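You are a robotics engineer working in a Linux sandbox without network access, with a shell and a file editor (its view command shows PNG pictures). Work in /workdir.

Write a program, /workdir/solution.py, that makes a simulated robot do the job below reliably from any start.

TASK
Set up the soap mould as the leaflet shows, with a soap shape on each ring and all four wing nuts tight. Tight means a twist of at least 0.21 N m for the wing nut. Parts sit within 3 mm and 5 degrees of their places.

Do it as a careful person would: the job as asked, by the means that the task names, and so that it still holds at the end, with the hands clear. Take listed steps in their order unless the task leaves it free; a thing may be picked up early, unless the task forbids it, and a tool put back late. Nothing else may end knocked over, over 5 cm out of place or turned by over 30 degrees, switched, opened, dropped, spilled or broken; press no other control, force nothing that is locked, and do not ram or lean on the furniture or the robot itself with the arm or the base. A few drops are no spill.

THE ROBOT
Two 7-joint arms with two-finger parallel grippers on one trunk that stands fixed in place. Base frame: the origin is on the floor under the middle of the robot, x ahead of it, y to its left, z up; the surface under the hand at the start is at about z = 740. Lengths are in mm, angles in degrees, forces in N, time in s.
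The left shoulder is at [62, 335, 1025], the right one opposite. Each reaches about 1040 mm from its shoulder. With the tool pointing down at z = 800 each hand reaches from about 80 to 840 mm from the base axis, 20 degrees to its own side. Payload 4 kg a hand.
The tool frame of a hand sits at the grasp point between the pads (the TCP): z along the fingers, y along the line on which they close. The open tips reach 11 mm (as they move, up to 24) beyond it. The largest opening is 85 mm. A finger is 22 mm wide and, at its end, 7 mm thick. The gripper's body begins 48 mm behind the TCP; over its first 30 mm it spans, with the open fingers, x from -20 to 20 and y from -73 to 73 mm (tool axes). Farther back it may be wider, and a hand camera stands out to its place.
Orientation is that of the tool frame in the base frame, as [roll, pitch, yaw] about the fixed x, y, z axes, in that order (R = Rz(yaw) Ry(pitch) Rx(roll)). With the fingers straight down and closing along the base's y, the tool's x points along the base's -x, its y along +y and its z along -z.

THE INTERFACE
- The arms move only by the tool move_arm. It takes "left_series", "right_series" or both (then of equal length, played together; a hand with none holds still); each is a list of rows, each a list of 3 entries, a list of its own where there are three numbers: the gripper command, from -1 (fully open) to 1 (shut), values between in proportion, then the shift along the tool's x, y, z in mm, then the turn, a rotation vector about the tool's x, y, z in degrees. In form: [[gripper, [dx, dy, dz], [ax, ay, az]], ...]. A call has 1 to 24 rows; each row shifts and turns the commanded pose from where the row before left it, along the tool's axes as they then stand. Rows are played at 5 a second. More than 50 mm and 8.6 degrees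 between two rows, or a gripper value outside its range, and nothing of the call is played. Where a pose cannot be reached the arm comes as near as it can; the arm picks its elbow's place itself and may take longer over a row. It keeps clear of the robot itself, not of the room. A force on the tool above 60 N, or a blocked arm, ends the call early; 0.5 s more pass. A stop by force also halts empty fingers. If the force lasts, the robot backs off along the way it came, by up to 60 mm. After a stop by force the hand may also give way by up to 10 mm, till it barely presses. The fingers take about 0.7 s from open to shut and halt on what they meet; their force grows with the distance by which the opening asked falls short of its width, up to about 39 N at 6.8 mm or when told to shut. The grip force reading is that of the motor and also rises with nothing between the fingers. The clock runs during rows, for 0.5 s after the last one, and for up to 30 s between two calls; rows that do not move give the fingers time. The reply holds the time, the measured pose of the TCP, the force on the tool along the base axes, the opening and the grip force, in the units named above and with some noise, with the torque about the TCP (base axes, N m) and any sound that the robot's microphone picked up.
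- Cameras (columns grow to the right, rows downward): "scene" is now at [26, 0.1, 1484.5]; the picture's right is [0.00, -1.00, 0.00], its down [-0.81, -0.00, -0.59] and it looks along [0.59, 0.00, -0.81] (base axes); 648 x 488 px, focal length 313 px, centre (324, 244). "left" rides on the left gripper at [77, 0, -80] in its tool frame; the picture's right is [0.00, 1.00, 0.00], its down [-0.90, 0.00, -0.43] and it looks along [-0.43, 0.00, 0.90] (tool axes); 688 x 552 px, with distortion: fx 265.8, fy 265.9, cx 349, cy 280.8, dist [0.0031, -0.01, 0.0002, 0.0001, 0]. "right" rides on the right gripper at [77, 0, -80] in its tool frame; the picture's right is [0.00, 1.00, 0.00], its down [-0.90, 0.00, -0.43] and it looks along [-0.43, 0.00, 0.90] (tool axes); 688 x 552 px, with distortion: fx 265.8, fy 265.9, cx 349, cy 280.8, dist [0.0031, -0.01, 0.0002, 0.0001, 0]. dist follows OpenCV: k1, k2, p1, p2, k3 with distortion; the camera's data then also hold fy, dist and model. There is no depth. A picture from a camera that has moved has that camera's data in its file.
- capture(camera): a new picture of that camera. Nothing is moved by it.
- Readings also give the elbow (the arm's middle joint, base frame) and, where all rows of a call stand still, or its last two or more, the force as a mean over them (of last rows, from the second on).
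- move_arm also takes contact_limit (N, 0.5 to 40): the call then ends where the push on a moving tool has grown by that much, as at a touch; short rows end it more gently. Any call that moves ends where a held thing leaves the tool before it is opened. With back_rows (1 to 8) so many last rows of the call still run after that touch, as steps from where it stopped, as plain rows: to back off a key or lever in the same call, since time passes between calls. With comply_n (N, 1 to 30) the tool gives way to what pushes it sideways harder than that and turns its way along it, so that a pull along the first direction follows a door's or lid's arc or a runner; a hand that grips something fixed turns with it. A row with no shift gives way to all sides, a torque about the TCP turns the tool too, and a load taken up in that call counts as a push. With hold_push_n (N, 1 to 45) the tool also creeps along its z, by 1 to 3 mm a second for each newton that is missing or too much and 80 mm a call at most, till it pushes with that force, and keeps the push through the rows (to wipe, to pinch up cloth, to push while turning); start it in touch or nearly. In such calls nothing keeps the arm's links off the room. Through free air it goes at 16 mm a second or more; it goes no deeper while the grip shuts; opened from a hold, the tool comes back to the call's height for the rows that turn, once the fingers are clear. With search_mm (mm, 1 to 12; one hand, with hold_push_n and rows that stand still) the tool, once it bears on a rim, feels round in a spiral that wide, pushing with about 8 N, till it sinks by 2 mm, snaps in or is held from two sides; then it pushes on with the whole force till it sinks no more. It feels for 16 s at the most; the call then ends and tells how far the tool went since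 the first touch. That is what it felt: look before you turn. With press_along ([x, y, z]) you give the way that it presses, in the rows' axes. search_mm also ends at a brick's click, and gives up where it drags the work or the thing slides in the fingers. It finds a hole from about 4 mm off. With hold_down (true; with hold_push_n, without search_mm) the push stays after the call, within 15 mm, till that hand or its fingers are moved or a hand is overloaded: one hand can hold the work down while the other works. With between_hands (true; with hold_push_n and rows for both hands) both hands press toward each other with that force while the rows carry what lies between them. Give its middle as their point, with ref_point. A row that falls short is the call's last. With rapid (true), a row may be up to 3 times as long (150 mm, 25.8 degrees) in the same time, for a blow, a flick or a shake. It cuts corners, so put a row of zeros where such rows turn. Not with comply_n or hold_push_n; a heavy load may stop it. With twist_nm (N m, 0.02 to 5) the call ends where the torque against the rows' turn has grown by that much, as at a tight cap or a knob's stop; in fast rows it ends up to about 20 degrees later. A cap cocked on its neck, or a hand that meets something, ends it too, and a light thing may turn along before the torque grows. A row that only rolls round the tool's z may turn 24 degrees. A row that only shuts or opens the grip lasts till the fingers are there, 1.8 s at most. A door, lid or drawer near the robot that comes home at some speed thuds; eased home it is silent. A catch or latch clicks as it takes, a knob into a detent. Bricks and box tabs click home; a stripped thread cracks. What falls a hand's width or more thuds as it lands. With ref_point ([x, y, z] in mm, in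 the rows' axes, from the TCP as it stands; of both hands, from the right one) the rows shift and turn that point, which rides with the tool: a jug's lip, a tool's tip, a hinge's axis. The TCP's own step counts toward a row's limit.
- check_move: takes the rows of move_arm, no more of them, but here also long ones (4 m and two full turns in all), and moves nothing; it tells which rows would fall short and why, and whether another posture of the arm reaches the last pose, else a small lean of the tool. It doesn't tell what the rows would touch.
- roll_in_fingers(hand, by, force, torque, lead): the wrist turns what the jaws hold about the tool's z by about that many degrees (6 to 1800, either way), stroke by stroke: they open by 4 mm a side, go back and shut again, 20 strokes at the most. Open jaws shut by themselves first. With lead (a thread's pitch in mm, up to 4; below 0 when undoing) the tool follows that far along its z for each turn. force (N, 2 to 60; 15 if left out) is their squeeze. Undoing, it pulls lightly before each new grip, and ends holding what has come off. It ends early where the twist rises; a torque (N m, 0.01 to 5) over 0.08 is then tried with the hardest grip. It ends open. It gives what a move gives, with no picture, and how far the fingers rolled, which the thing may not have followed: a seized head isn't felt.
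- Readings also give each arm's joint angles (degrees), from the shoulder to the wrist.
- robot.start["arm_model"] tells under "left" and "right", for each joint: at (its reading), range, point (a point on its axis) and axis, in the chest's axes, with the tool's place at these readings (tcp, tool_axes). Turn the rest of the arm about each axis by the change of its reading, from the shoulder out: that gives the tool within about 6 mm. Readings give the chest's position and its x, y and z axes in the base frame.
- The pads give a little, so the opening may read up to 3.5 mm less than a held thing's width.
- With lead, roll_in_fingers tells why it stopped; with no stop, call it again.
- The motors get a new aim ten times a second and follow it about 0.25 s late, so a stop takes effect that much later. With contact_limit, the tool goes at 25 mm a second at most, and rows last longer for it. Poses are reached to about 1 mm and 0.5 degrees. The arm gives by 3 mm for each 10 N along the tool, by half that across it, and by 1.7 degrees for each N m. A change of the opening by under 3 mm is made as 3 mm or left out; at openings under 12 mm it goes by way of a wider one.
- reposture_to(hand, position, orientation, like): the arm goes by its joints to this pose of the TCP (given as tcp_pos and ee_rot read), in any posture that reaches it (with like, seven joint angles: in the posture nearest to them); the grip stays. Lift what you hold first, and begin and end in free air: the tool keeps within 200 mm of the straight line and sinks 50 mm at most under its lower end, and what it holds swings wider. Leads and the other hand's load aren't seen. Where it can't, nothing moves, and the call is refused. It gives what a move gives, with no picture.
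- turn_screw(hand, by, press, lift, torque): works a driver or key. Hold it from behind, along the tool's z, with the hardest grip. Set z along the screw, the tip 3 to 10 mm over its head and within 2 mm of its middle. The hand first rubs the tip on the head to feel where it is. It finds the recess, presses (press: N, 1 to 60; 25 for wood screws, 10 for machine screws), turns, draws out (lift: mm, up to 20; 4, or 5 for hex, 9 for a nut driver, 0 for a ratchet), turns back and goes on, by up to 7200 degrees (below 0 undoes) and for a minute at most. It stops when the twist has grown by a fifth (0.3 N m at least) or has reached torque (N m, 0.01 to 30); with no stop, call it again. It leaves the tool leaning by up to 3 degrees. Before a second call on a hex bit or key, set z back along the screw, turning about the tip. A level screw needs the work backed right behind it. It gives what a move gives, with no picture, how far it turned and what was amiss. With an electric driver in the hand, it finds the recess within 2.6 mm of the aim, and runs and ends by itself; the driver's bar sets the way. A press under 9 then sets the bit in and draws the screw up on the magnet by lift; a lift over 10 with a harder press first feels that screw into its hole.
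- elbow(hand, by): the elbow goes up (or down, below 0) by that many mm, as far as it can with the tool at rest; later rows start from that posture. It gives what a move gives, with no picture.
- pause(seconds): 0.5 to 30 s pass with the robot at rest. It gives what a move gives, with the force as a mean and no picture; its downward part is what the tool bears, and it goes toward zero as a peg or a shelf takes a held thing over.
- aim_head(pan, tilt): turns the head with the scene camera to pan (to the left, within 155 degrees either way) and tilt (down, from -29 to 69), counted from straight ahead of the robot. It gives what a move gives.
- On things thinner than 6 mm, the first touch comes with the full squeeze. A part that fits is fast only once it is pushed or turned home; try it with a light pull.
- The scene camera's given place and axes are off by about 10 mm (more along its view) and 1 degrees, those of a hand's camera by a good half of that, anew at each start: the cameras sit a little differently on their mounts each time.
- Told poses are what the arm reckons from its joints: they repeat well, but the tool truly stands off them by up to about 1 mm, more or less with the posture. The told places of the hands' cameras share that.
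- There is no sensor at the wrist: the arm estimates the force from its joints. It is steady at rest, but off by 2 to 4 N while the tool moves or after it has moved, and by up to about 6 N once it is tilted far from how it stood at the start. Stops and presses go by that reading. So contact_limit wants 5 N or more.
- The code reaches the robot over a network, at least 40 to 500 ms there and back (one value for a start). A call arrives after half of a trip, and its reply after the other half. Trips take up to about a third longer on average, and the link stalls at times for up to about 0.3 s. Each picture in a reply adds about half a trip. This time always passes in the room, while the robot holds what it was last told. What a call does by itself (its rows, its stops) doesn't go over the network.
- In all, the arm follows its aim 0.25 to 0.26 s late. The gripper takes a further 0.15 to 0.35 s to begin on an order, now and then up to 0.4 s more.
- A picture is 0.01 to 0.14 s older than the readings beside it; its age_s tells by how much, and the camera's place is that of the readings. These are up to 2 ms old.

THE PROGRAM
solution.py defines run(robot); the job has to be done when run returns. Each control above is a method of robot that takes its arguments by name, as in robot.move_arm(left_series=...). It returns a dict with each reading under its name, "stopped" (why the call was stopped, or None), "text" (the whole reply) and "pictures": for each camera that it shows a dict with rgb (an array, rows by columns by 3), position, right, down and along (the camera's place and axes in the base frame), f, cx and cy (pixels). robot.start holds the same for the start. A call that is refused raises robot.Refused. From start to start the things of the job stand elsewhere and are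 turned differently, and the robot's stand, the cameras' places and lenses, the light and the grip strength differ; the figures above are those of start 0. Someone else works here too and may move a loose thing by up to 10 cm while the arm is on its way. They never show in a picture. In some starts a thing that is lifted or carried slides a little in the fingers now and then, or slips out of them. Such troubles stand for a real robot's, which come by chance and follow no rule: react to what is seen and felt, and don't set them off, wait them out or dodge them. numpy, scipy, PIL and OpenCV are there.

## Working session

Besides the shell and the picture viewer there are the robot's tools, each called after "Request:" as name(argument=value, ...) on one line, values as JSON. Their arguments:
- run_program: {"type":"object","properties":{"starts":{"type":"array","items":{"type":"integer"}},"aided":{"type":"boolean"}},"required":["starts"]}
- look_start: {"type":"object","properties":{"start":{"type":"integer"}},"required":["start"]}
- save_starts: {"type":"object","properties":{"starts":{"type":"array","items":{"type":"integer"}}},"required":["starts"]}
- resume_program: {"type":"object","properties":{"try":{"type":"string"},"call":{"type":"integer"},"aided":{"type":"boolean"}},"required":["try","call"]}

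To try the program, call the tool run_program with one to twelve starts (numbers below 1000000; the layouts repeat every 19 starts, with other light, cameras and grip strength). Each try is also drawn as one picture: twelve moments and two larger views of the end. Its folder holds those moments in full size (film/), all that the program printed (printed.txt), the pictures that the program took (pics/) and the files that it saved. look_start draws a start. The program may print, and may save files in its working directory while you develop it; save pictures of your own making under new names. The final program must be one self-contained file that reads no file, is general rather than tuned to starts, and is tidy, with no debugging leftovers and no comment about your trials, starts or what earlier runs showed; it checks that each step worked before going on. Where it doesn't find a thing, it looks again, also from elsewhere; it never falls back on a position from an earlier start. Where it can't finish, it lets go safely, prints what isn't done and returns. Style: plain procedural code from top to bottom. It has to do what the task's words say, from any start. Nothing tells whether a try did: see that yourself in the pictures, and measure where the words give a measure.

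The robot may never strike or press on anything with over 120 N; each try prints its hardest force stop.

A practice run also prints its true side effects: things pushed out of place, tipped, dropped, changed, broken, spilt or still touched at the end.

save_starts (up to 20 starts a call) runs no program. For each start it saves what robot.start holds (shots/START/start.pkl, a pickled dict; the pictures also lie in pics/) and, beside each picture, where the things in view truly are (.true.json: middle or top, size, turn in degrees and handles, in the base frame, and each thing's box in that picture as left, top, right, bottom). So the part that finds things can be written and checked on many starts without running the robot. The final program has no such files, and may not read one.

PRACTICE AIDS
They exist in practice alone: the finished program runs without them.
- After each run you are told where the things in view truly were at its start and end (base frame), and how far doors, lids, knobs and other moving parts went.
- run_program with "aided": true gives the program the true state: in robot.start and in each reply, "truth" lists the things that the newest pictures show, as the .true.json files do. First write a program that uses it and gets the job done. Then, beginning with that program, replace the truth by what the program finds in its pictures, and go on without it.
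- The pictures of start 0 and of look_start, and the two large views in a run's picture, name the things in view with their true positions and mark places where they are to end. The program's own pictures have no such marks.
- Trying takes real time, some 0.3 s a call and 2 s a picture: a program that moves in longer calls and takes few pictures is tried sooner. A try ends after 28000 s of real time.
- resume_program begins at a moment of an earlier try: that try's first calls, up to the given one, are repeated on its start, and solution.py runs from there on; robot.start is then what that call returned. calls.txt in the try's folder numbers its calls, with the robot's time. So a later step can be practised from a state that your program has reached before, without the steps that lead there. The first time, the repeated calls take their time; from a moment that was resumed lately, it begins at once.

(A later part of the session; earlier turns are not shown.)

```bash
cd /workdir && cat dev/build.sh && ls runs | tail -20 && wc -l src/*.py
```

```text
#!/bin/bash
# build.sh [final | dev [extra python lines]]
cd /workdir
cat src/[a-z]_*.py > dev/main.py
if [ "$1" = final ]; then grep -v "# dev$" dev/main.py > solution.py; else cat dev/main.py dev/harness.py > solution.py; echo "$2" >> solution.py; fi
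python3 -c "import ast;ast.parse(open('solution.py').read())"
026_start18
026_start32
026_start34
026_start35
026_start36
026_start5
027_start35
028_start14
029_start40
029_start44
029_start46
029_start50
029_start53
029_start54
030_start200
030_start201
030_start202
030_start203
030_start204
031_start200
   313 src/a_parts.py
   247 src/b_arms.py
   439 src/c_see.py
   278 src/d_survey.py
   247 src/e_grip.py
   379 src/f_handle.py
   101 src/g_nuts.py
    74 src/z_run.py
  2078 total
```

```bash
cd /workdir && dev/build.sh final && cp solution.py dev/final_candidate.py && sed -n 1,560p solution.py
```

```text
"""Sets up the soap mould as its leaflet shows.

The hand cameras are calibrated on the mould base. Each part is then found by its
colour and outline, measured by fitting its edges, gripped, measured again in the
hand, lined up over its place and felt home. Lengths are in mm, angles in degrees.
"""
from contextlib import suppress
from itertools import product

import cv2
import numpy as np
from scipy.linalg import block_diag
from scipy.optimize import least_squares
from scipy.spatial import ConvexHull
from scipy.spatial.transform import Rotation

TABLE = 740.0       # height of the table top
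FLOOR = 18.0        # heights from here on are over the underside of the mould base
LINER = 18.3
RIM = 58.0
CLAMP_TOP = 70.0
THREAD = 76.0       # how far down a nut slides on its stud before the thread takes it
STUD_TOP = 83.0
RACK = 8.0          # how far the rack holds its parts over the table
HUB = 14.7          # a nut's width across its hub
STUDS = [(x, y) for x in (-112, 112) for y in (-90, 90)]
RINGS = np.array([(x, y) for x in (-62, 0, 62) for y in (-41, 41)])
HANDS = ('left', 'right')
SIDE = {'left': 1, 'right': -1}
OTHER = {'left': 'right', 'right': 'left'}
STILL = [0.0, 0.0, 0.0]

arms = {}           # what is known of each arm and its camera
things = []         # what is known of the things on the table
last_seen = {}      # for each kind, the last pose of a part that is no longer where it was
room = {}           # how near the wall on the right may be, and how far the table surely reaches


class Trouble(Exception):
    """A step did not work."""


# ---------------------------------------------------------------- poses


def rigid(position, axes):
    pose = np.eye(4)
    pose[:3, :3], pose[:3, 3] = axes, position
    return pose


def frame(position=STILL, yaw=0.0, pitch=0.0, roll=0.0):
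    return rigid(position, Rotation.from_euler('xyz', [roll, pitch, yaw], degrees=True).as_matrix())


def tool_frame(position, azimuth, lean=0.0):
    """Fingers down with the camera on the side of azimuth; a lean turns its view away from them."""
    return frame(position, azimuth, -lean) @ np.diag([1.0, -1, -1, 1])


def apply(pose, points):
    return np.asarray(points, float) @ pose[:3, :3].T + pose[:3, 3]


def inverse(pose):
    return np.linalg.inv(pose)


def shifted(pose, shift):
    return frame(shift) @ pose


def raised(pose, height):
    return shifted(pose, (0, 0, height))


def twisted(pose, twist):
    """The pose after a shift and a turn (radians) about its own origin, both in base axes."""
    result = shifted(pose, twist[:3])
    result[:3, :3] = Rotation.from_rotvec(twist[3:]).as_matrix() @ pose[:3, :3]
    return result


def twist_between(start, end):
    turn = Rotation.from_matrix(end[:3, :3] @ start[:3, :3].T).as_rotvec()
    return np.r_[end[:3, 3] - start[:3, 3], turn]


def yaw_of(pose):
    return np.degrees(np.arctan2(pose[1, 0], pose[0, 0]))


def wrap(angle, period=360.0):
    return (angle + period / 2) % period - period / 2


def distance(a, b, lever):
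    """How far two poses differ, a turn counting by its effect at this lever."""
    return np.linalg.norm(twist_between(a, b) * np.repeat((1, lever), 3))


def apart(a, b):
    return np.linalg.norm(a[:2, 3] - b[:2, 3])


# ---------------------------------------------------------------- the parts
# A part's frame has its origin under its middle, x along its length and z up.


def rectangle(x, y):
    return np.array([(-x, -y), (x, -y), (x, y), (-x, y)], float)


def arc(x, y, radius, start=0, end=360, count=20):
    angles = np.radians(np.linspace(start, end, count, endpoint=end - start < 360))
    return np.c_[x + radius * np.cos(angles), y + radius * np.sin(angles)]


def turned_copies(points, count):
    spatial = np.c_[points, np.zeros(len(points))]
    return np.vstack([apply(frame(yaw=360 * k / count), spatial)[:, :2] for k in range(count)])


def loop(outline, z, weight=1.0):
    """Edges round an outline, as rows of start, end and weight."""
    points = np.c_[outline, np.full(len(outline), z)]
    return np.c_[points, np.roll(points, -1, 0), np.full(len(points), weight)]


def prism(outline, low, high, low_weight=0.3):
    count = len(outline)
    uprights = np.c_[outline, np.full(count, low), outline, np.full(count, high), np.full(count, 0.6)]
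    return np.vstack([loop(outline, high), loop(outline, low, low_weight), uprights])


def plate(profile, half_thickness):
    """Edges of an upright plate with this side view."""
    edges = prism(np.array(profile, float), -half_thickness, half_thickness)[:, [0, 2, 1, 3, 5, 4, 6]]
    edges[:, 6] = np.where(np.maximum(edges[:, 2], edges[:, 5]) > 0, 1.0, 0.3)
    return edges


def part(top, height, colour, period, edges, solids, posts=(), bulk=None):
    """top: outline seen from above; period: the turn after which it looks the same; solids: boxes
    that hide what lies behind them; posts: upright cylinders; bulk: boxes to keep the hand out of."""
    bulk = bulk or [(*top.min(0), 0, *top.max(0), height)]
    bulk += [(x - radius, y - radius, 0, x + radius, y + radius, high + 2) for x, y, radius, _, high in posts]
    return dict(top=top, height=height, colour=colour, period=period, edges=edges,
                solids=np.array(solids, float), posts=posts, bulk=np.array(bulk, float))


def wall(half_length, half_width, grooves, holes):
    outline = [(-half_length, -half_width), (half_length, -half_width), (half_length, half_width)]
    solids, last = [(-half_length, -half_width, 0, half_length, half_width - 5, 40)], half_length
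    for middle, half in grooves:
        outline += [(middle + half, half_width), (middle + half, half_width - 5),
                    (middle - half, half_width - 5), (middle - half, half_width)]
        solids.append((middle + half, 0, 0, last, half_width, 40))
        last = middle - half
    outline.append((-half_length, half_width))
    solids.append((-half_length, 0, 0, last, half_width, 40))
    edges = np.vstack([prism(np.array(outline, float), 0, 40)] + [loop(arc(x, 0, 3.5), 40) for x in holes])
    return part(rectangle(half_length, half_width), 40, 'pine', 360, edges, solids)


def divider(colour, stretches):
    """stretches: from where to where the plate has which lower and upper edge."""
    profile = [(x, low) for *ends, low, _ in stretches for x in ends]
    profile += [(x, high) for *ends, _, high in stretches for x in ends][::-1]
    profile = [point for point, before in zip(profile, [None] + profile) if point != before]
    solids = [(start, -1.8, low, end, 1.8, high) for start, end, low, high in stretches]
    return part(rectangle(stretches[-1][1], 2), 40, colour, 180, plate(profile, 1.8), solids)


def soap(outline, colour, period):
    middles = (outline + np.roll(outline, -1, 0)) / 2
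    core = [(min(x, 0), min(y, 0), 0, max(x, 0), max(y, 0), 24) for x, y in middles[::3] * 0.9]
    edges = np.vstack([loop(outline, 24), loop(outline, 0, 0.3)])
    return part(outline, 24, colour, period, edges, core + [(-6, -6, 0, 6, 6, 24)])


def wing_nut():
    wing = np.array([(7.3, 1.3), (16.4, 9.1), (16.4, 15.1), (14.3, 17.6), (9.8, 17.6), (5.3, 9)])
    wings = [np.delete(plate(wing * (side, 1), 1.6), [5, 11], 0) for side in (1, -1)]
    edges = np.vstack([loop(arc(0, 0, 7.5), 9), loop(arc(0, 0, 3.3), 9), loop(arc(0, 0, 7.5), 0, 0.4)] + wings)
    solids = [(-x, -y, 0, x, y, 9) for x, y in arc(0, 0, 7.5, 15, 75, 5)]
    for inner, outer, low, high in ((7, 9.5, 4, 11), (8, 12, 5.5, 13.2), (10, 14, 7.6, 17.2), (14, 16.1, 9, 14)):
        solids += [(inner, -1.6, low, outer, 1.6, high), (-outer, -1.6, low, -inner, 1.6, high)]
    top = turned_copies(np.array([(16.3, 2), (6.5, 3), (3, 7.3), (-3, 7.3), (-6.5, 3), (-16.3, 2)]), 2)
    return part(top, 9, 'brass', 180, edges, solids, [(0, 0, 7.5, 1, 8)], [(-16.4, -2, 0, 16.4, 2, 17.6)])


def on_sheet(points):
    """Points of the leaning leaflet, given to the right of and up from the middle of its foot."""
    right, up = np.moveaxis(np.asarray(points, float), -1, 0)
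    return np.stack([up * np.sin(np.radians(30)), -right, 4 + up * np.cos(np.radians(30))], -1)


SHEET = on_sheet(rectangle(210, 148.5) + (0, 148.5))
PARTS = {
    'base': part(rectangle(132, 106), FLOOR, 'busy', 180,
                 np.vstack([loop(rectangle(90, 79), LINER), loop(rectangle(131.4, 105.4), FLOOR - 0.5, 0.7)]),
                 [(x0, y0, 0, x1, y1, FLOOR - 1) for x0, x1 in ((-131, -90), (-90, 90), (90, 131))
                  for y0, y1 in ((-105, -79), (-79, 79), (79, 105))],
                 [(x, y, 3, FLOOR + 3, STUD_TOP - 2) for x, y in STUDS]),
    'leaflet': part(rectangle(40, 210) + (40, 0), 4, 'white', 360,
                    np.c_[SHEET, np.roll(SHEET, -1, 0), np.ones(4)],
                    [(k * 15 + 15, -210, 0, 170, 210, k * 26 + 26) for k in range(10)],
                    bulk=[(k * 15 - 8, -218, 0, 180, 218, k * 26 + 30) for k in range(10)]),
    'rack': part(rectangle(70, 92), 15, None, 180, None, [(-66, -80, 0, 66, 80, 14)]),
    'long wall': wall(127, 10, [(97, 6.5), (31, 2.5), (-31, 2.5), (-97, 6.5)], (-112, 112)),
    'end wall': wall(84, 5.7, [(0, 2.5)], ()),
    'long divider': divider('blue', [(-95, -33.5, 0, 39.7), (-33.5, -28.5, 0, 19.5), (-28.5, 28.5, 0, 39.7),
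                                     (28.5, 33.5, 0, 19.5), (33.5, 95, 0, 39.7)]),
    'cross divider': divider('white', [(-84, -2.5, 0, 39.7), (-2.5, 2.5, 20.5, 39.7), (2.5, 84, 0, 39.7)]),
    'clamp bar': part(rectangle(101, 16), 12, 'brown', 180,
                      np.vstack([prism(rectangle(100.9, 15.9), 0, 12), loop(arc(-90, 0, 3.75), 12),
                                 loop(arc(90, 0, 3.75), 12)]), [(-100.9, -15.9, 0, 100.9, 15.9, 12)]),
    'heart': soap(np.vstack([[(0, -15.5)], arc(8, 6.5, 9, -42, 150, 12), arc(-8, 6.5, 9, 30, 222, 12)]), 'red', 360),
    'star': soap(turned_copies(np.vstack([arc(0, 14.9, 2.1, 20, 160, 4), [(-5.5, 7.5)]]), 5), 'yellow', 72),
    'flower': soap(turned_copies(arc(0, 10.3, 6.2, 4, 176, 7)[:-1], 6), 'purple', 60),
    'stud': part(arc(0, 0, 3), 13, None, 360, np.vstack([loop(arc(0, 0, 2.1), 13), loop(arc(0, 0, 3), 0, 0.3)]),
                 [(-x, -y, 0, x, y, 9.5) for x, y in arc(0, 0, 3, 20, 70, 3)], [(0, 0, 3, 0, 9.5)]),
    'wing nut': wing_nut(),
}
SOAPS = ('heart', 'star', 'flower')
SAME_UPSIDE_DOWN = SOAPS + ('long wall', 'end wall', 'clamp bar')
RACKED = ('end wall', 'long divider', 'cross divider')


def size_of(kind):
    return np.abs(PARTS[kind]['top']).max()


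def is_small(kind):
    return size_of(kind) < 30


def middle_of(body):
    return apply(body['pose'], (0, 0, PARTS[body['kind']]['height'] / 2))


def tilt_of(pose):
    return np.degrees(np.arccos(np.clip(pose[2, 2], -1, 1)))


def has_fallen(body):
    return tilt_of(body['pose']) > 4


def outline_at(kind, pose):
    top = PARTS[kind]['top']
    return apply(pose, np.c_[top, np.zeros(len(top))])[:, :2]


def frame_points(kind):
    """Points along a part's edges, 4 mm apart at the most."""
    return np.vstack([np.linspace(edge[:3], edge[3:6], 2 + int(np.linalg.norm(edge[3:6] - edge[:3]) / 4))[1:]
                      for edge in PARTS[kind]['edges']])


def finger_tip(opening):
    """How far the tips reach beyond the TCP."""
    return 24.3 - 57.15 * (1 - np.sqrt(1 - ((opening / 2 - 5) / 57.15) ** 2))


def hand_boxes(opening):
    """The gripper as boxes in the tool frame."""
    tip, inner = finger_tip(opening), opening / 2
    finger = [(-11, inner, tip - 38, 11, inner + 7.5, tip), (-8, inner, tip - 38, 8, inner + 14, tip - 15),
              (-18, inner / 2 + 10, -60, 18, inner + 22, tip - 40), (-12, inner, -75, 12, inner / 2 + 52, tip - 44)]
    mirrored = [(x0, -y1, z0, x1, -y0, z1) for x0, y0, z0, x1, y1, z1 in finger]
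    return np.array(finger + mirrored + [(-24, -40, -75, 24, 40, -55)])


WRIST_BOXES = np.array([(45, -25, -115, 105, 25, -62)]
                       + [(-x, -y, -330, x, y, -75) for x, y in ((48, 15), (36, 36), (15, 48))])
PARTS['hand'] = dict(bulk=np.vstack([hand_boxes(50), WRIST_BOXES]))


def corners(box):
    return np.array([(box[i], box[j], box[k]) for i in (0, 3) for j in (1, 4) for k in (2, 5)], float)


def thing(kind, pose, placed=False):
    return dict(kind=kind, pose=pose, placed=placed)


def all_of(*kinds):
    return [t for t in things if t['kind'] in kinds]


def loose(*kinds):
    return [t for t in all_of(*kinds) if not t['placed']]


def mould():
    """The base and all that is set on it."""
    return all_of('base') + [t for t in things if t['placed']]


def others(*left_out):
    return [t for t in things if not any(t is gone for gone in left_out)]


def without_rack(bodies):
    """The rack is known only as a block that encloses the feet of its parts."""
    return [body for body in bodies if body['kind'] != 'rack']


def forget(body):
    last_seen[body['kind']] = body['pose']
    things[:] = others(body)


# ---------------------------------------------------------------- the arms

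CARRY = TABLE + 150     # height of the TCP on its ways
ELBOW_ROOM = 85.0       # how far the elbow keeps from the wall
ELBOW_SHARE = {'left': -0.15, 'right': 0.0}     # how much of the hand's turn the elbow may take
REST = {'left': (330, 480, 1030), 'right': (330, -335, 1030)}
SHORT = 'unable to reach its goal'


def note(reply):
    for hand in HANDS:
        pose = frame(reply[hand + '_tcp_pos'])
        pose[:3, :3] = Rotation.from_euler('xyz', reply[hand + '_ee_rot'], degrees=True).as_matrix()
        arms[hand].update(tool=pose, joints=np.array(reply[hand + '_joint angles']),
                          width=reply[hand + '_grip_width'], twist=reply[hand + '_wrist_torque'][2])
    return reply


def forward(hand, joints):
    """The tool's pose, and each joint's axis and a point on it."""
    model, pose, axes, points = arms[hand]['model'], arms[hand]['chest'], [], []
    given = np.array(model['axis']) / np.linalg.norm(model['axis'], axis=1)[:, None]
    turns = Rotation.from_rotvec(given * np.radians(joints - model['at'])[:, None]).as_matrix()
    for axis, point, turn in zip(given, np.array(model['point']), turns):
        axes.append(pose[:3, :3] @ axis)
        points.append(apply(pose, point))
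        step = np.eye(4)
        step[:3, :3], step[:3, 3] = turn, point - turn @ point
        pose = pose @ step
    tool = np.eye(4)
    tool[:3, :3], tool[:3, 3] = np.array(model['tool_axes']).T, model['tcp']
    return pose @ tool, np.array(axes), np.array(points)


def elbow(hand, joints):
    return forward(hand, joints)[2][3]


def wrist(pose):
    return apply(pose, (0, 0, -310))


def bearing(hand, pose):
    """The direction from the shoulder to the wrist."""
    offset = wrist(pose) - arms[hand]['shoulder']
    return np.degrees(np.arctan2(offset[1], offset[0]))


def wrist_turn(hand, pose):
    """How far the camera is turned from pointing away from the shoulder, in the last joint's sense."""
    return -SIDE[hand] * wrap(yaw_of(pose) - bearing(hand, pose))


def present_turn(hand):
    last = arms[hand]['joints'][6]
    return last + wrap(wrist_turn(hand, arms[hand]['tool']) - last)


def nudge(hand, joints, pose, free=1):
    """Joint angles nearer to this pose by the least motion of the free joints, and how far off the tool was."""
    tool, axes, points = forward(hand, joints)
    error = twist_between(tool, pose) * (1, 1, 1, 300, 300, 300)
    jacobian = np.vstack([np.cross(axes, tool[:3, 3] - points).T, 300 * axes.T]) * free
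    step = np.linalg.solve(jacobian.T @ jacobian + 25 * np.eye(7), jacobian.T @ error)
    return joints + np.degrees(np.clip(step, -0.4, 0.4)), np.linalg.norm(error)


def posture(hand, pose):
    """Joint angles with the elbow up, and how near they come to a limit (below 0: out of reach)."""
    turn = wrist_turn(hand, pose)
    joints = np.array([-SIDE[hand] * bearing(hand, pose), 35, ELBOW_SHARE[hand] * turn, 85, 0, 60, turn])
    for _ in range(25):
        joints, error = nudge(hand, joints, pose, (1, 1, 0, 1, 1, 1, 1))
        if error < 0.5:
            break
    limits = np.array(arms[hand]['model']['range'])
    return joints, np.minimum(joints - limits[:, 0], limits[:, 1] - joints).min() - error


def astray(hand, joints):
    """Whether the elbow has swung far from its top, or toward the wall."""
    shoulder, middle, end = forward(hand, joints)[2][[1, 3, 5]]
    aside = np.cross(end - shoulder, middle - shoulder)[2] / np.linalg.norm((end - shoulder)[:2])
    return abs(aside) > 130 or (aside < 0 and middle[1] < room['wall'] + ELBOW_ROOM)


def hand_corners(tool, opening):
    return apply(tool, np.vstack([corners(box) for box in np.vstack([hand_boxes(opening), WRIST_BOXES])]))


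def off_wall(tool):
    return hand_corners(tool, 85)[:, 1].min() - room['wall']


def off_table(tool, opening):
    return hand_corners(tool, opening)[:, 2].min() - TABLE


def grip_for(opening):
    return float(np.clip(1 - 2 * opening / 85, -1, 1))


def steps_to(start, end, turn=None, length=45.0, angle=8.0):
    """Poses on the straight way, turning about the vertical by turn if it is given."""
    turn = wrap(yaw_of(end) - yaw_of(start)) if turn is None else turn
    rest = Rotation.from_matrix((frame(yaw=turn) @ start)[:3, :3].T @ end[:3, :3]).as_rotvec()
    shift = end[:3, 3] - start[:3, 3]
    count = int(max(1, np.ceil(np.linalg.norm(shift) / length),
                    np.ceil((abs(turn) + np.degrees(np.linalg.norm(rest))) / angle)))
    poses = []
    for share in np.arange(1, count + 1) / count:
        pose = frame(start[:3, 3] + share * shift, share * turn)
        pose[:3, :3] = pose[:3, :3] @ start[:3, :3] @ Rotation.from_rotvec(share * rest).as_matrix()
        poses.append(pose)
    return poses


def play(robot, hand, rows, **options):
    """Plays rows of shift and turn. Returns why the hand stopped short, or None."""
    for first in range(0, len(rows), 24):
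        series = [[arms[hand]['grip'], *row] for row in rows[first:first + 24]]
        stopped = note(robot.move_arm(**{hand + '_series': series}, **options))['stopped']
        if stopped:
            return stopped


def follow(robot, hand, goals, **options):
    """Goes through these poses. Returns why the hand stopped short, or None."""
    goals = list(goals)
    while goals:
        rows, last = [], arms[hand]['tool']
        while goals and len(rows) < 24:
            for pose in steps_to(last, goals.pop(0), length=48, angle=8.4):
                step, last = inverse(last) @ pose, pose
                rows.append([step[:3, 3].tolist(), Rotation.from_matrix(step[:3, :3]).as_rotvec(degrees=True).tolist()])
        stopped = play(robot, hand, rows, **options)
        if stopped or distance(arms[hand]['tool'], last, 150) > 10:
            return stopped or SHORT


def glide(robot, hand, poses):
    """Follows these poses, raising the elbow wherever it is about to swing out."""
    while True:
        joints, count = arms[hand]['joints'], 0
        for pose in poses:
            joints = nudge(hand, nudge(hand, joints, pose)[0], pose)[0]
            if count > 1 and astray(hand, joints):
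                break
            count += 1
        stopped, poses = follow(robot, hand, poses[:count]), poses[count:]
        if stopped or not poses:
            return stopped
        note(robot.elbow(hand=hand, by=200))


def move(robot, hand, goal, length=45.0, **options):
    return follow(robot, hand, steps_to(arms[hand]['tool'], goal, length=length), **options)


def check(stopped):
    if stopped:
        raise Trouble('the hand was ' + stopped)


def set_grip(robot, hand, opening):
    arms[hand]['grip'] = grip_for(opening)
    play(robot, hand, [[STILL, STILL]])


def front_of_leaflet():
    return min([t['pose'][0, 3] - 90 for t in all_of('leaflet')], default=np.inf)


def way_to(hand, goal):
    """Up, back from the leaflet and out of a steep lean, across with the wrist turning the way it can, and down."""
    start = arms[hand]['tool']
    turn = (bearing(hand, goal) - SIDE[hand] * wrist_turn(hand, goal)
            - bearing(hand, start) + SIDE[hand] * present_turn(hand))
    front = np.inf if apart(start, goal) < 60 and abs(turn) < 30 else front_of_leaflet()
    high = [raised(pose, max(0, CARRY - pose[2, 3])) for pose in (start, goal)]
    back = [shifted(pose, (min(0, front - pose[0, 3]), 0, 0)) for pose in high]
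    back = [pose if tilt_of(pose) > 140 else tool_frame(pose[:3, 3], yaw_of(pose)) for pose in back]
    across = steps_to(back[0], back[1], turn, length=40)
    shoulder = arms[hand]['shoulder'][:2]
    near = min([270] + [np.linalg.norm(wrist(pose)[:2] - shoulder) for pose in back])
    for pose in across:
        offset = wrist(pose)[:2] - shoulder
        pose[:2, 3] += offset * max(0, near / np.linalg.norm(offset) - 1)
        pose[1, 3] -= min(0, off_wall(pose))
    poses = []
    for leg in (steps_to(start, high[0]), steps_to(high[0], back[0]), across, steps_to(back[1], high[1]),
                steps_to(high[1], goal)):
        last = poses[-1] if poses else start
        if len(leg) > 1 or not np.allclose(leg[0], last, atol=1e-3):
            poses += ([last] if poses else []) + leg
    return poses or [goal]


def straighten(robot, hand, pose):
    """Goes to this pose by the joints, in the planned posture. Where no way is found, it tries from nearby."""
    angles = Rotation.from_matrix(pose[:3, :3]).as_euler('xyz', degrees=True)
    for shift in ((20, 0, 15), (0, -20 * SIDE[hand], 15), (20, 0, 15), (0, -20 * SIDE[hand], 15)):
        try:
            return note(robot.reposture_to(hand=hand, position=pose[:3, 3].tolist(), orientation=angles.tolist(),
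                                           like=posture(hand, pose)[0].tolist()))
        except robot.Refused:
            move(robot, hand, shifted(arms[hand]['tool'], shift))
    raise Trouble('the %s arm finds no way into its posture' % hand)


def backed(tool, way):
    return tool @ frame((0, 0, -way))


def aloft(hand, pose):
    """An easy pose high over the table, on the way to or from this one."""
    across = SIDE[hand] * np.clip(SIDE[hand] * pose[1, 3], 50, 330)
    return tool_frame((420, across, TABLE + 290), yaw_of(pose))


def travel(robot, hand, goal):
    """Goes to a pose through free air, with the other hand out of the way."""
    park(robot, OTHER[hand])
    arms[hand]['parked'] = False
    stopped = glide(robot, hand, way_to(hand, goal))
    if stopped == SHORT:
        glide(robot, hand, way_to(hand, aloft(hand, arms[hand]['tool'])))
        straighten(robot, hand, aloft(hand, goal))
        stopped = glide(robot, hand, way_to(hand, goal))
    check(stopped)


def rest_pose(hand):
    return tool_frame(REST[hand], 90)


def park(robot, hand):
    if not arms[hand]['parked']:
        rest = rest_pose(hand)
        stopped = glide(robot, hand, way_to(hand, rest))
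        if stopped or np.abs(arms[hand]['joints'] - posture(hand, rest)[0]).max() > 20:
            straighten(robot, hand, rest)
        arms[hand]['parked'] = True
```

```bash
cd /workdir && cat dev/harness.py; grep -n "# dev$" dev/main.py | head -80
```

```text
# ======== dev harness
import pickle as _pickle, time as _time, os as _os, traceback as _tb
class _Rec:
    def __init__(self, robot, replay=None, n=0):
        self.r=robot; self.Refused=robot.Refused; self.log=[]; self.old=[]
        self.start=robot.start
        if replay:
            L=[]
            with open(replay,'rb') as f:
                try:
                    while True: L.append(_pickle.load(f))
                except EOFError: pass
            self.start=L[0]; self.old=L[1:n+1]
        self.f=open('log.pkl','wb'); _pickle.dump(self.start,self.f); self.n=0
    def __getattr__(self,name):
        def call(**kw):
            self.n+=1
            if self.old:
                m,k,rep=self.old.pop(0)
                assert m==name,(self.n,m,name)
                if not self.old: print('==== live after call',self.n)
            else:
                try: rep=getattr(self.r,name)(**kw)
                except self.Refused as e: rep=('refused',str(e))
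            _pickle.dump((name,kw,{k:v for k,v in rep.items() if k!='pictures' or name=='capture'} if isinstance(rep,dict) else rep),self.f); self.f.flush()
            if isinstance(rep,dict) and rep.get('truth'):
                for t in rep['truth']: pass
                TRUTH[:]=list(rep['truth'])+[t for t in TRUTH if not any(t['name']==u['name'] and np.linalg.norm(np.subtract(t['centre'],u['centre']))<15 for u in rep['truth'])]
            if isinstance(rep,tuple): print('  #',self.n,name,'REFUSED',rep[1]); raise self.Refused(rep[1])
            if (rep.get('stopped') and 'as much as was asked' not in rep['stopped']) or VERBOSE:
                h=kw.get('hand') or ('left' if 'left_series' in kw else 'right')
                if name!='capture' and not self.old: print('  #',self.n,name,h,{k:v for k,v in kw.items() if 'series' not in k and k not in('hand','like','press_along')},'t',rep['t'],rep[h+'_tcp_pos'],rep[h+'_ee_rot'],'w',rep[h+'_grip_width'],'F',rep[h+'_wrist_force'],'M',rep[h+'_wrist_torque'],(rep['stopped'] or '')[:110],[l[:150] for l in rep['text'].split('\n') if not l.startswith(('t:','left_','right_','chest','head','stopped','left joints','right joints'))])
            return rep
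        return call
VERBOSE=False; REPLAY=None; NCALL=0
_run=run
def run(robot):
    np.set_printoptions(suppress=True,linewidth=200)
    import io,contextlib,sys
    f=open('debug.txt','w',buffering=1); rec=_Rec(robot,REPLAY,NCALL)
    try:
        with contextlib.redirect_stdout(f):
            try: _run(rec)
            except Exception: _tb.print_exc(file=f)
    finally:
        f.close(); L=open('debug.txt').read().split('\n')
        print('\n'.join(l[:150] for l in L if l[:6] in ('Trying','Not do','Done: ','Traceb','Giving') or 'Error' in l or 'Trouble' in l or 'SHORT' in l or 'FAILED' in l or 'RELAY' in l)[-900:])
TRUTH=[]
def report(what,support,body):
    k={'base':'mould base','heart':'soap heart','star':'soap star','flower':'soap flower'}.get(body['kind'],body['kind'])
    h={'base':41.5,'wing nut':9}.get(body['kind'],PARTS[body['kind']]['height']/2)
    p=apply(body['pose'],(0,0,h)); y=yaw_of(body['pose']); txt=''
    c=[t for t in TRUTH if t['name']==k and (k!='wing nut' or np.linalg.norm(np.array(t['centre'])-p)<20)]
    if c:
        t=min(c,key=lambda t:np.linalg.norm(np.array(t['centre'])-p))
        txt='err %s %.1f tilt %.1f/%d'%((p-t['centre']).round(1),wrap(y-t['yaw'],PARTS[body['kind']]['period']),np.degrees(np.arccos(min(1,body['pose'][2,2]))),t['tilt'])
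    print('      %s %s %.2f'%(what,body['kind'],support),txt or 'at %s %.1f'%(p.round(1),y))
_look=look
def look(robot,hand):
    import sys,copy
    v=_look(robot,hand); f=sys._getframe(1)
    body=f.f_locals.get('body') or f.f_locals.get('held') or f.f_locals.get('nut')
    rec=dict(n=robot.n,caller=f.f_code.co_name,above=f.f_back.f_code.co_name,view={k:v[k] for k in v if k not in('rgb','light','clear')},things=things,arms=arms,room=room,truth=TRUTH,body=body if isinstance(body,dict) else None)
    with open(SNAP,'ab') as o: _pickle.dump(rec,o)
    return v
SNAP='snap.pkl'
def load_state(robot,run,n):
    a,t=_pickle.load(open('/workdir/runs/%s/state%d.pkl'%(run,n),'rb'))
    arms.update(a); things[:]=t; note(robot.start)
def load_snap(robot,run,n):
    with open('/workdir/runs/%s/snap.pkl'%run,'rb') as f:
        while True:
            r=_pickle.load(f)
            if r['n']==n: break
    arms.update(r['arms']); things[:]=r['things']; room.update(r['room']); TRUTH[:]=r['truth']; note(robot.pause(seconds=0.5))
    if isinstance(room.get('table',()),tuple):
        f=open('/workdir/runs/%s/snap.pkl'%run,'rb')
        while True:
            q=_pickle.load(f)
            if len(q['things'])>14: break
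        room['table']=ConvexHull(np.vstack([outline_at(t['kind'],t['pose']) for t in q['things']])).equations
    for hand in HANDS: arms[hand].setdefault('load',None)
    return r
331:        arms[hand]['force'] = np.array(reply[hand + '_wrist_force'])  # dev
543:        print('      SHORT', hand, goal[:3, 3].round(), arms[hand]['tool'][:3, 3].round(), arms[hand]['joints'])  # dev
716:                pixels=pixels,  # dev
993:    DEBUG[:] = results  # dev
999:DEBUG = []  # dev
1118:    print('      base from camera %.2f' % support)  # dev
1140:        print('      %s camera calibrated to %.2f mm' % (hand, result.fun.std()))  # dev
1193:                report('found %.2f' % score, *found[-1])  # dev
1196:            [report('fallen', *f) for f in found[-1:]]  # dev
1236:            report('stock', support, seen)  # dev
1537:    print('      lowered to %.1f' % (arms[hand]['tool'][2, 3] - home), arms[hand]['force'])  # dev
1561:    print('      line up', _, shift.round(2), round(turn, 2))  # dev
1580:        print('      WATCH FAILED')  # dev
1590:    print('      side view %.2f' % support, twist_between(all_of('base')[0]['pose'], seen[0]['pose'])[:3].round(1))  # dev
1609:    print('      trials', [round(float(r[0]), 2) for r in results])  # dev
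1621:        report('hover', support, seen)  # dev
1630:    report('near', support, body)  # dev
1639:    print('      width', arms[hand]['width'], round(grip['width'], 1))  # dev
1666:    report('meeting', support, body)  # dev
1674:    print('      taker', stopped, arms[taker]['width'], arms[taker]['force'], arms[giver]['force'])  # dev
1696:    print('DRAG', body['kind'], hand, shift.round())  # dev
1711:    before = body['held']  # dev
1717:    slid = twist_between(before, body['held'])  # dev
1718:    print('      held %.2f mould %.2f slid' % (held, seen), slid[:3].round(1), np.degrees(slid[3:]).round(1))  # dev
1719:    report('      ', held, body)  # dev
1730:            was = anchor['pose']  # dev
1732:            print('      stud', twist_between(was, anchor['pose'])[:2].round(1))  # dev
1735:        print('      off', error[:3].round(1), np.degrees(error[3:]).round(1))  # dev
1752:    print('      wiggle', size, (arms[hand]['tool'][:3, 3] - start[:3, 3]).round(1), bool(stopped), arms[hand]['force'])  # dev
1781:    print('      miss', body['kind'], miss[:3].round(1), np.degrees(miss[3:]).round(1))  # dev
1797:    report('standing', support, body)  # dev
1889:            print(kind, grip['hand'], round(grip['score']), 'RELAY' if relays else '', 'HANDOVER' * ('second' in grip))  # dev
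1938:            print('      snug', round(idle, 2), np.round(twists, 2))  # dev
1940:    print('      not snug', round(idle, 2), np.round(twists, 2))  # dev
1951:            print('      hub width', arms[hand]['width'])  # dev
1956:        print('      stroke', _, round(wound(hand)), arms[hand]['twist'], idle[-1], arms[hand]['force'], bool(resists), arms[hand]['joints'][2])  # dev
1973:    report('on stud', support, seen)  # dev
2020:        print('      inspect %.2f' % support)  # dev
```

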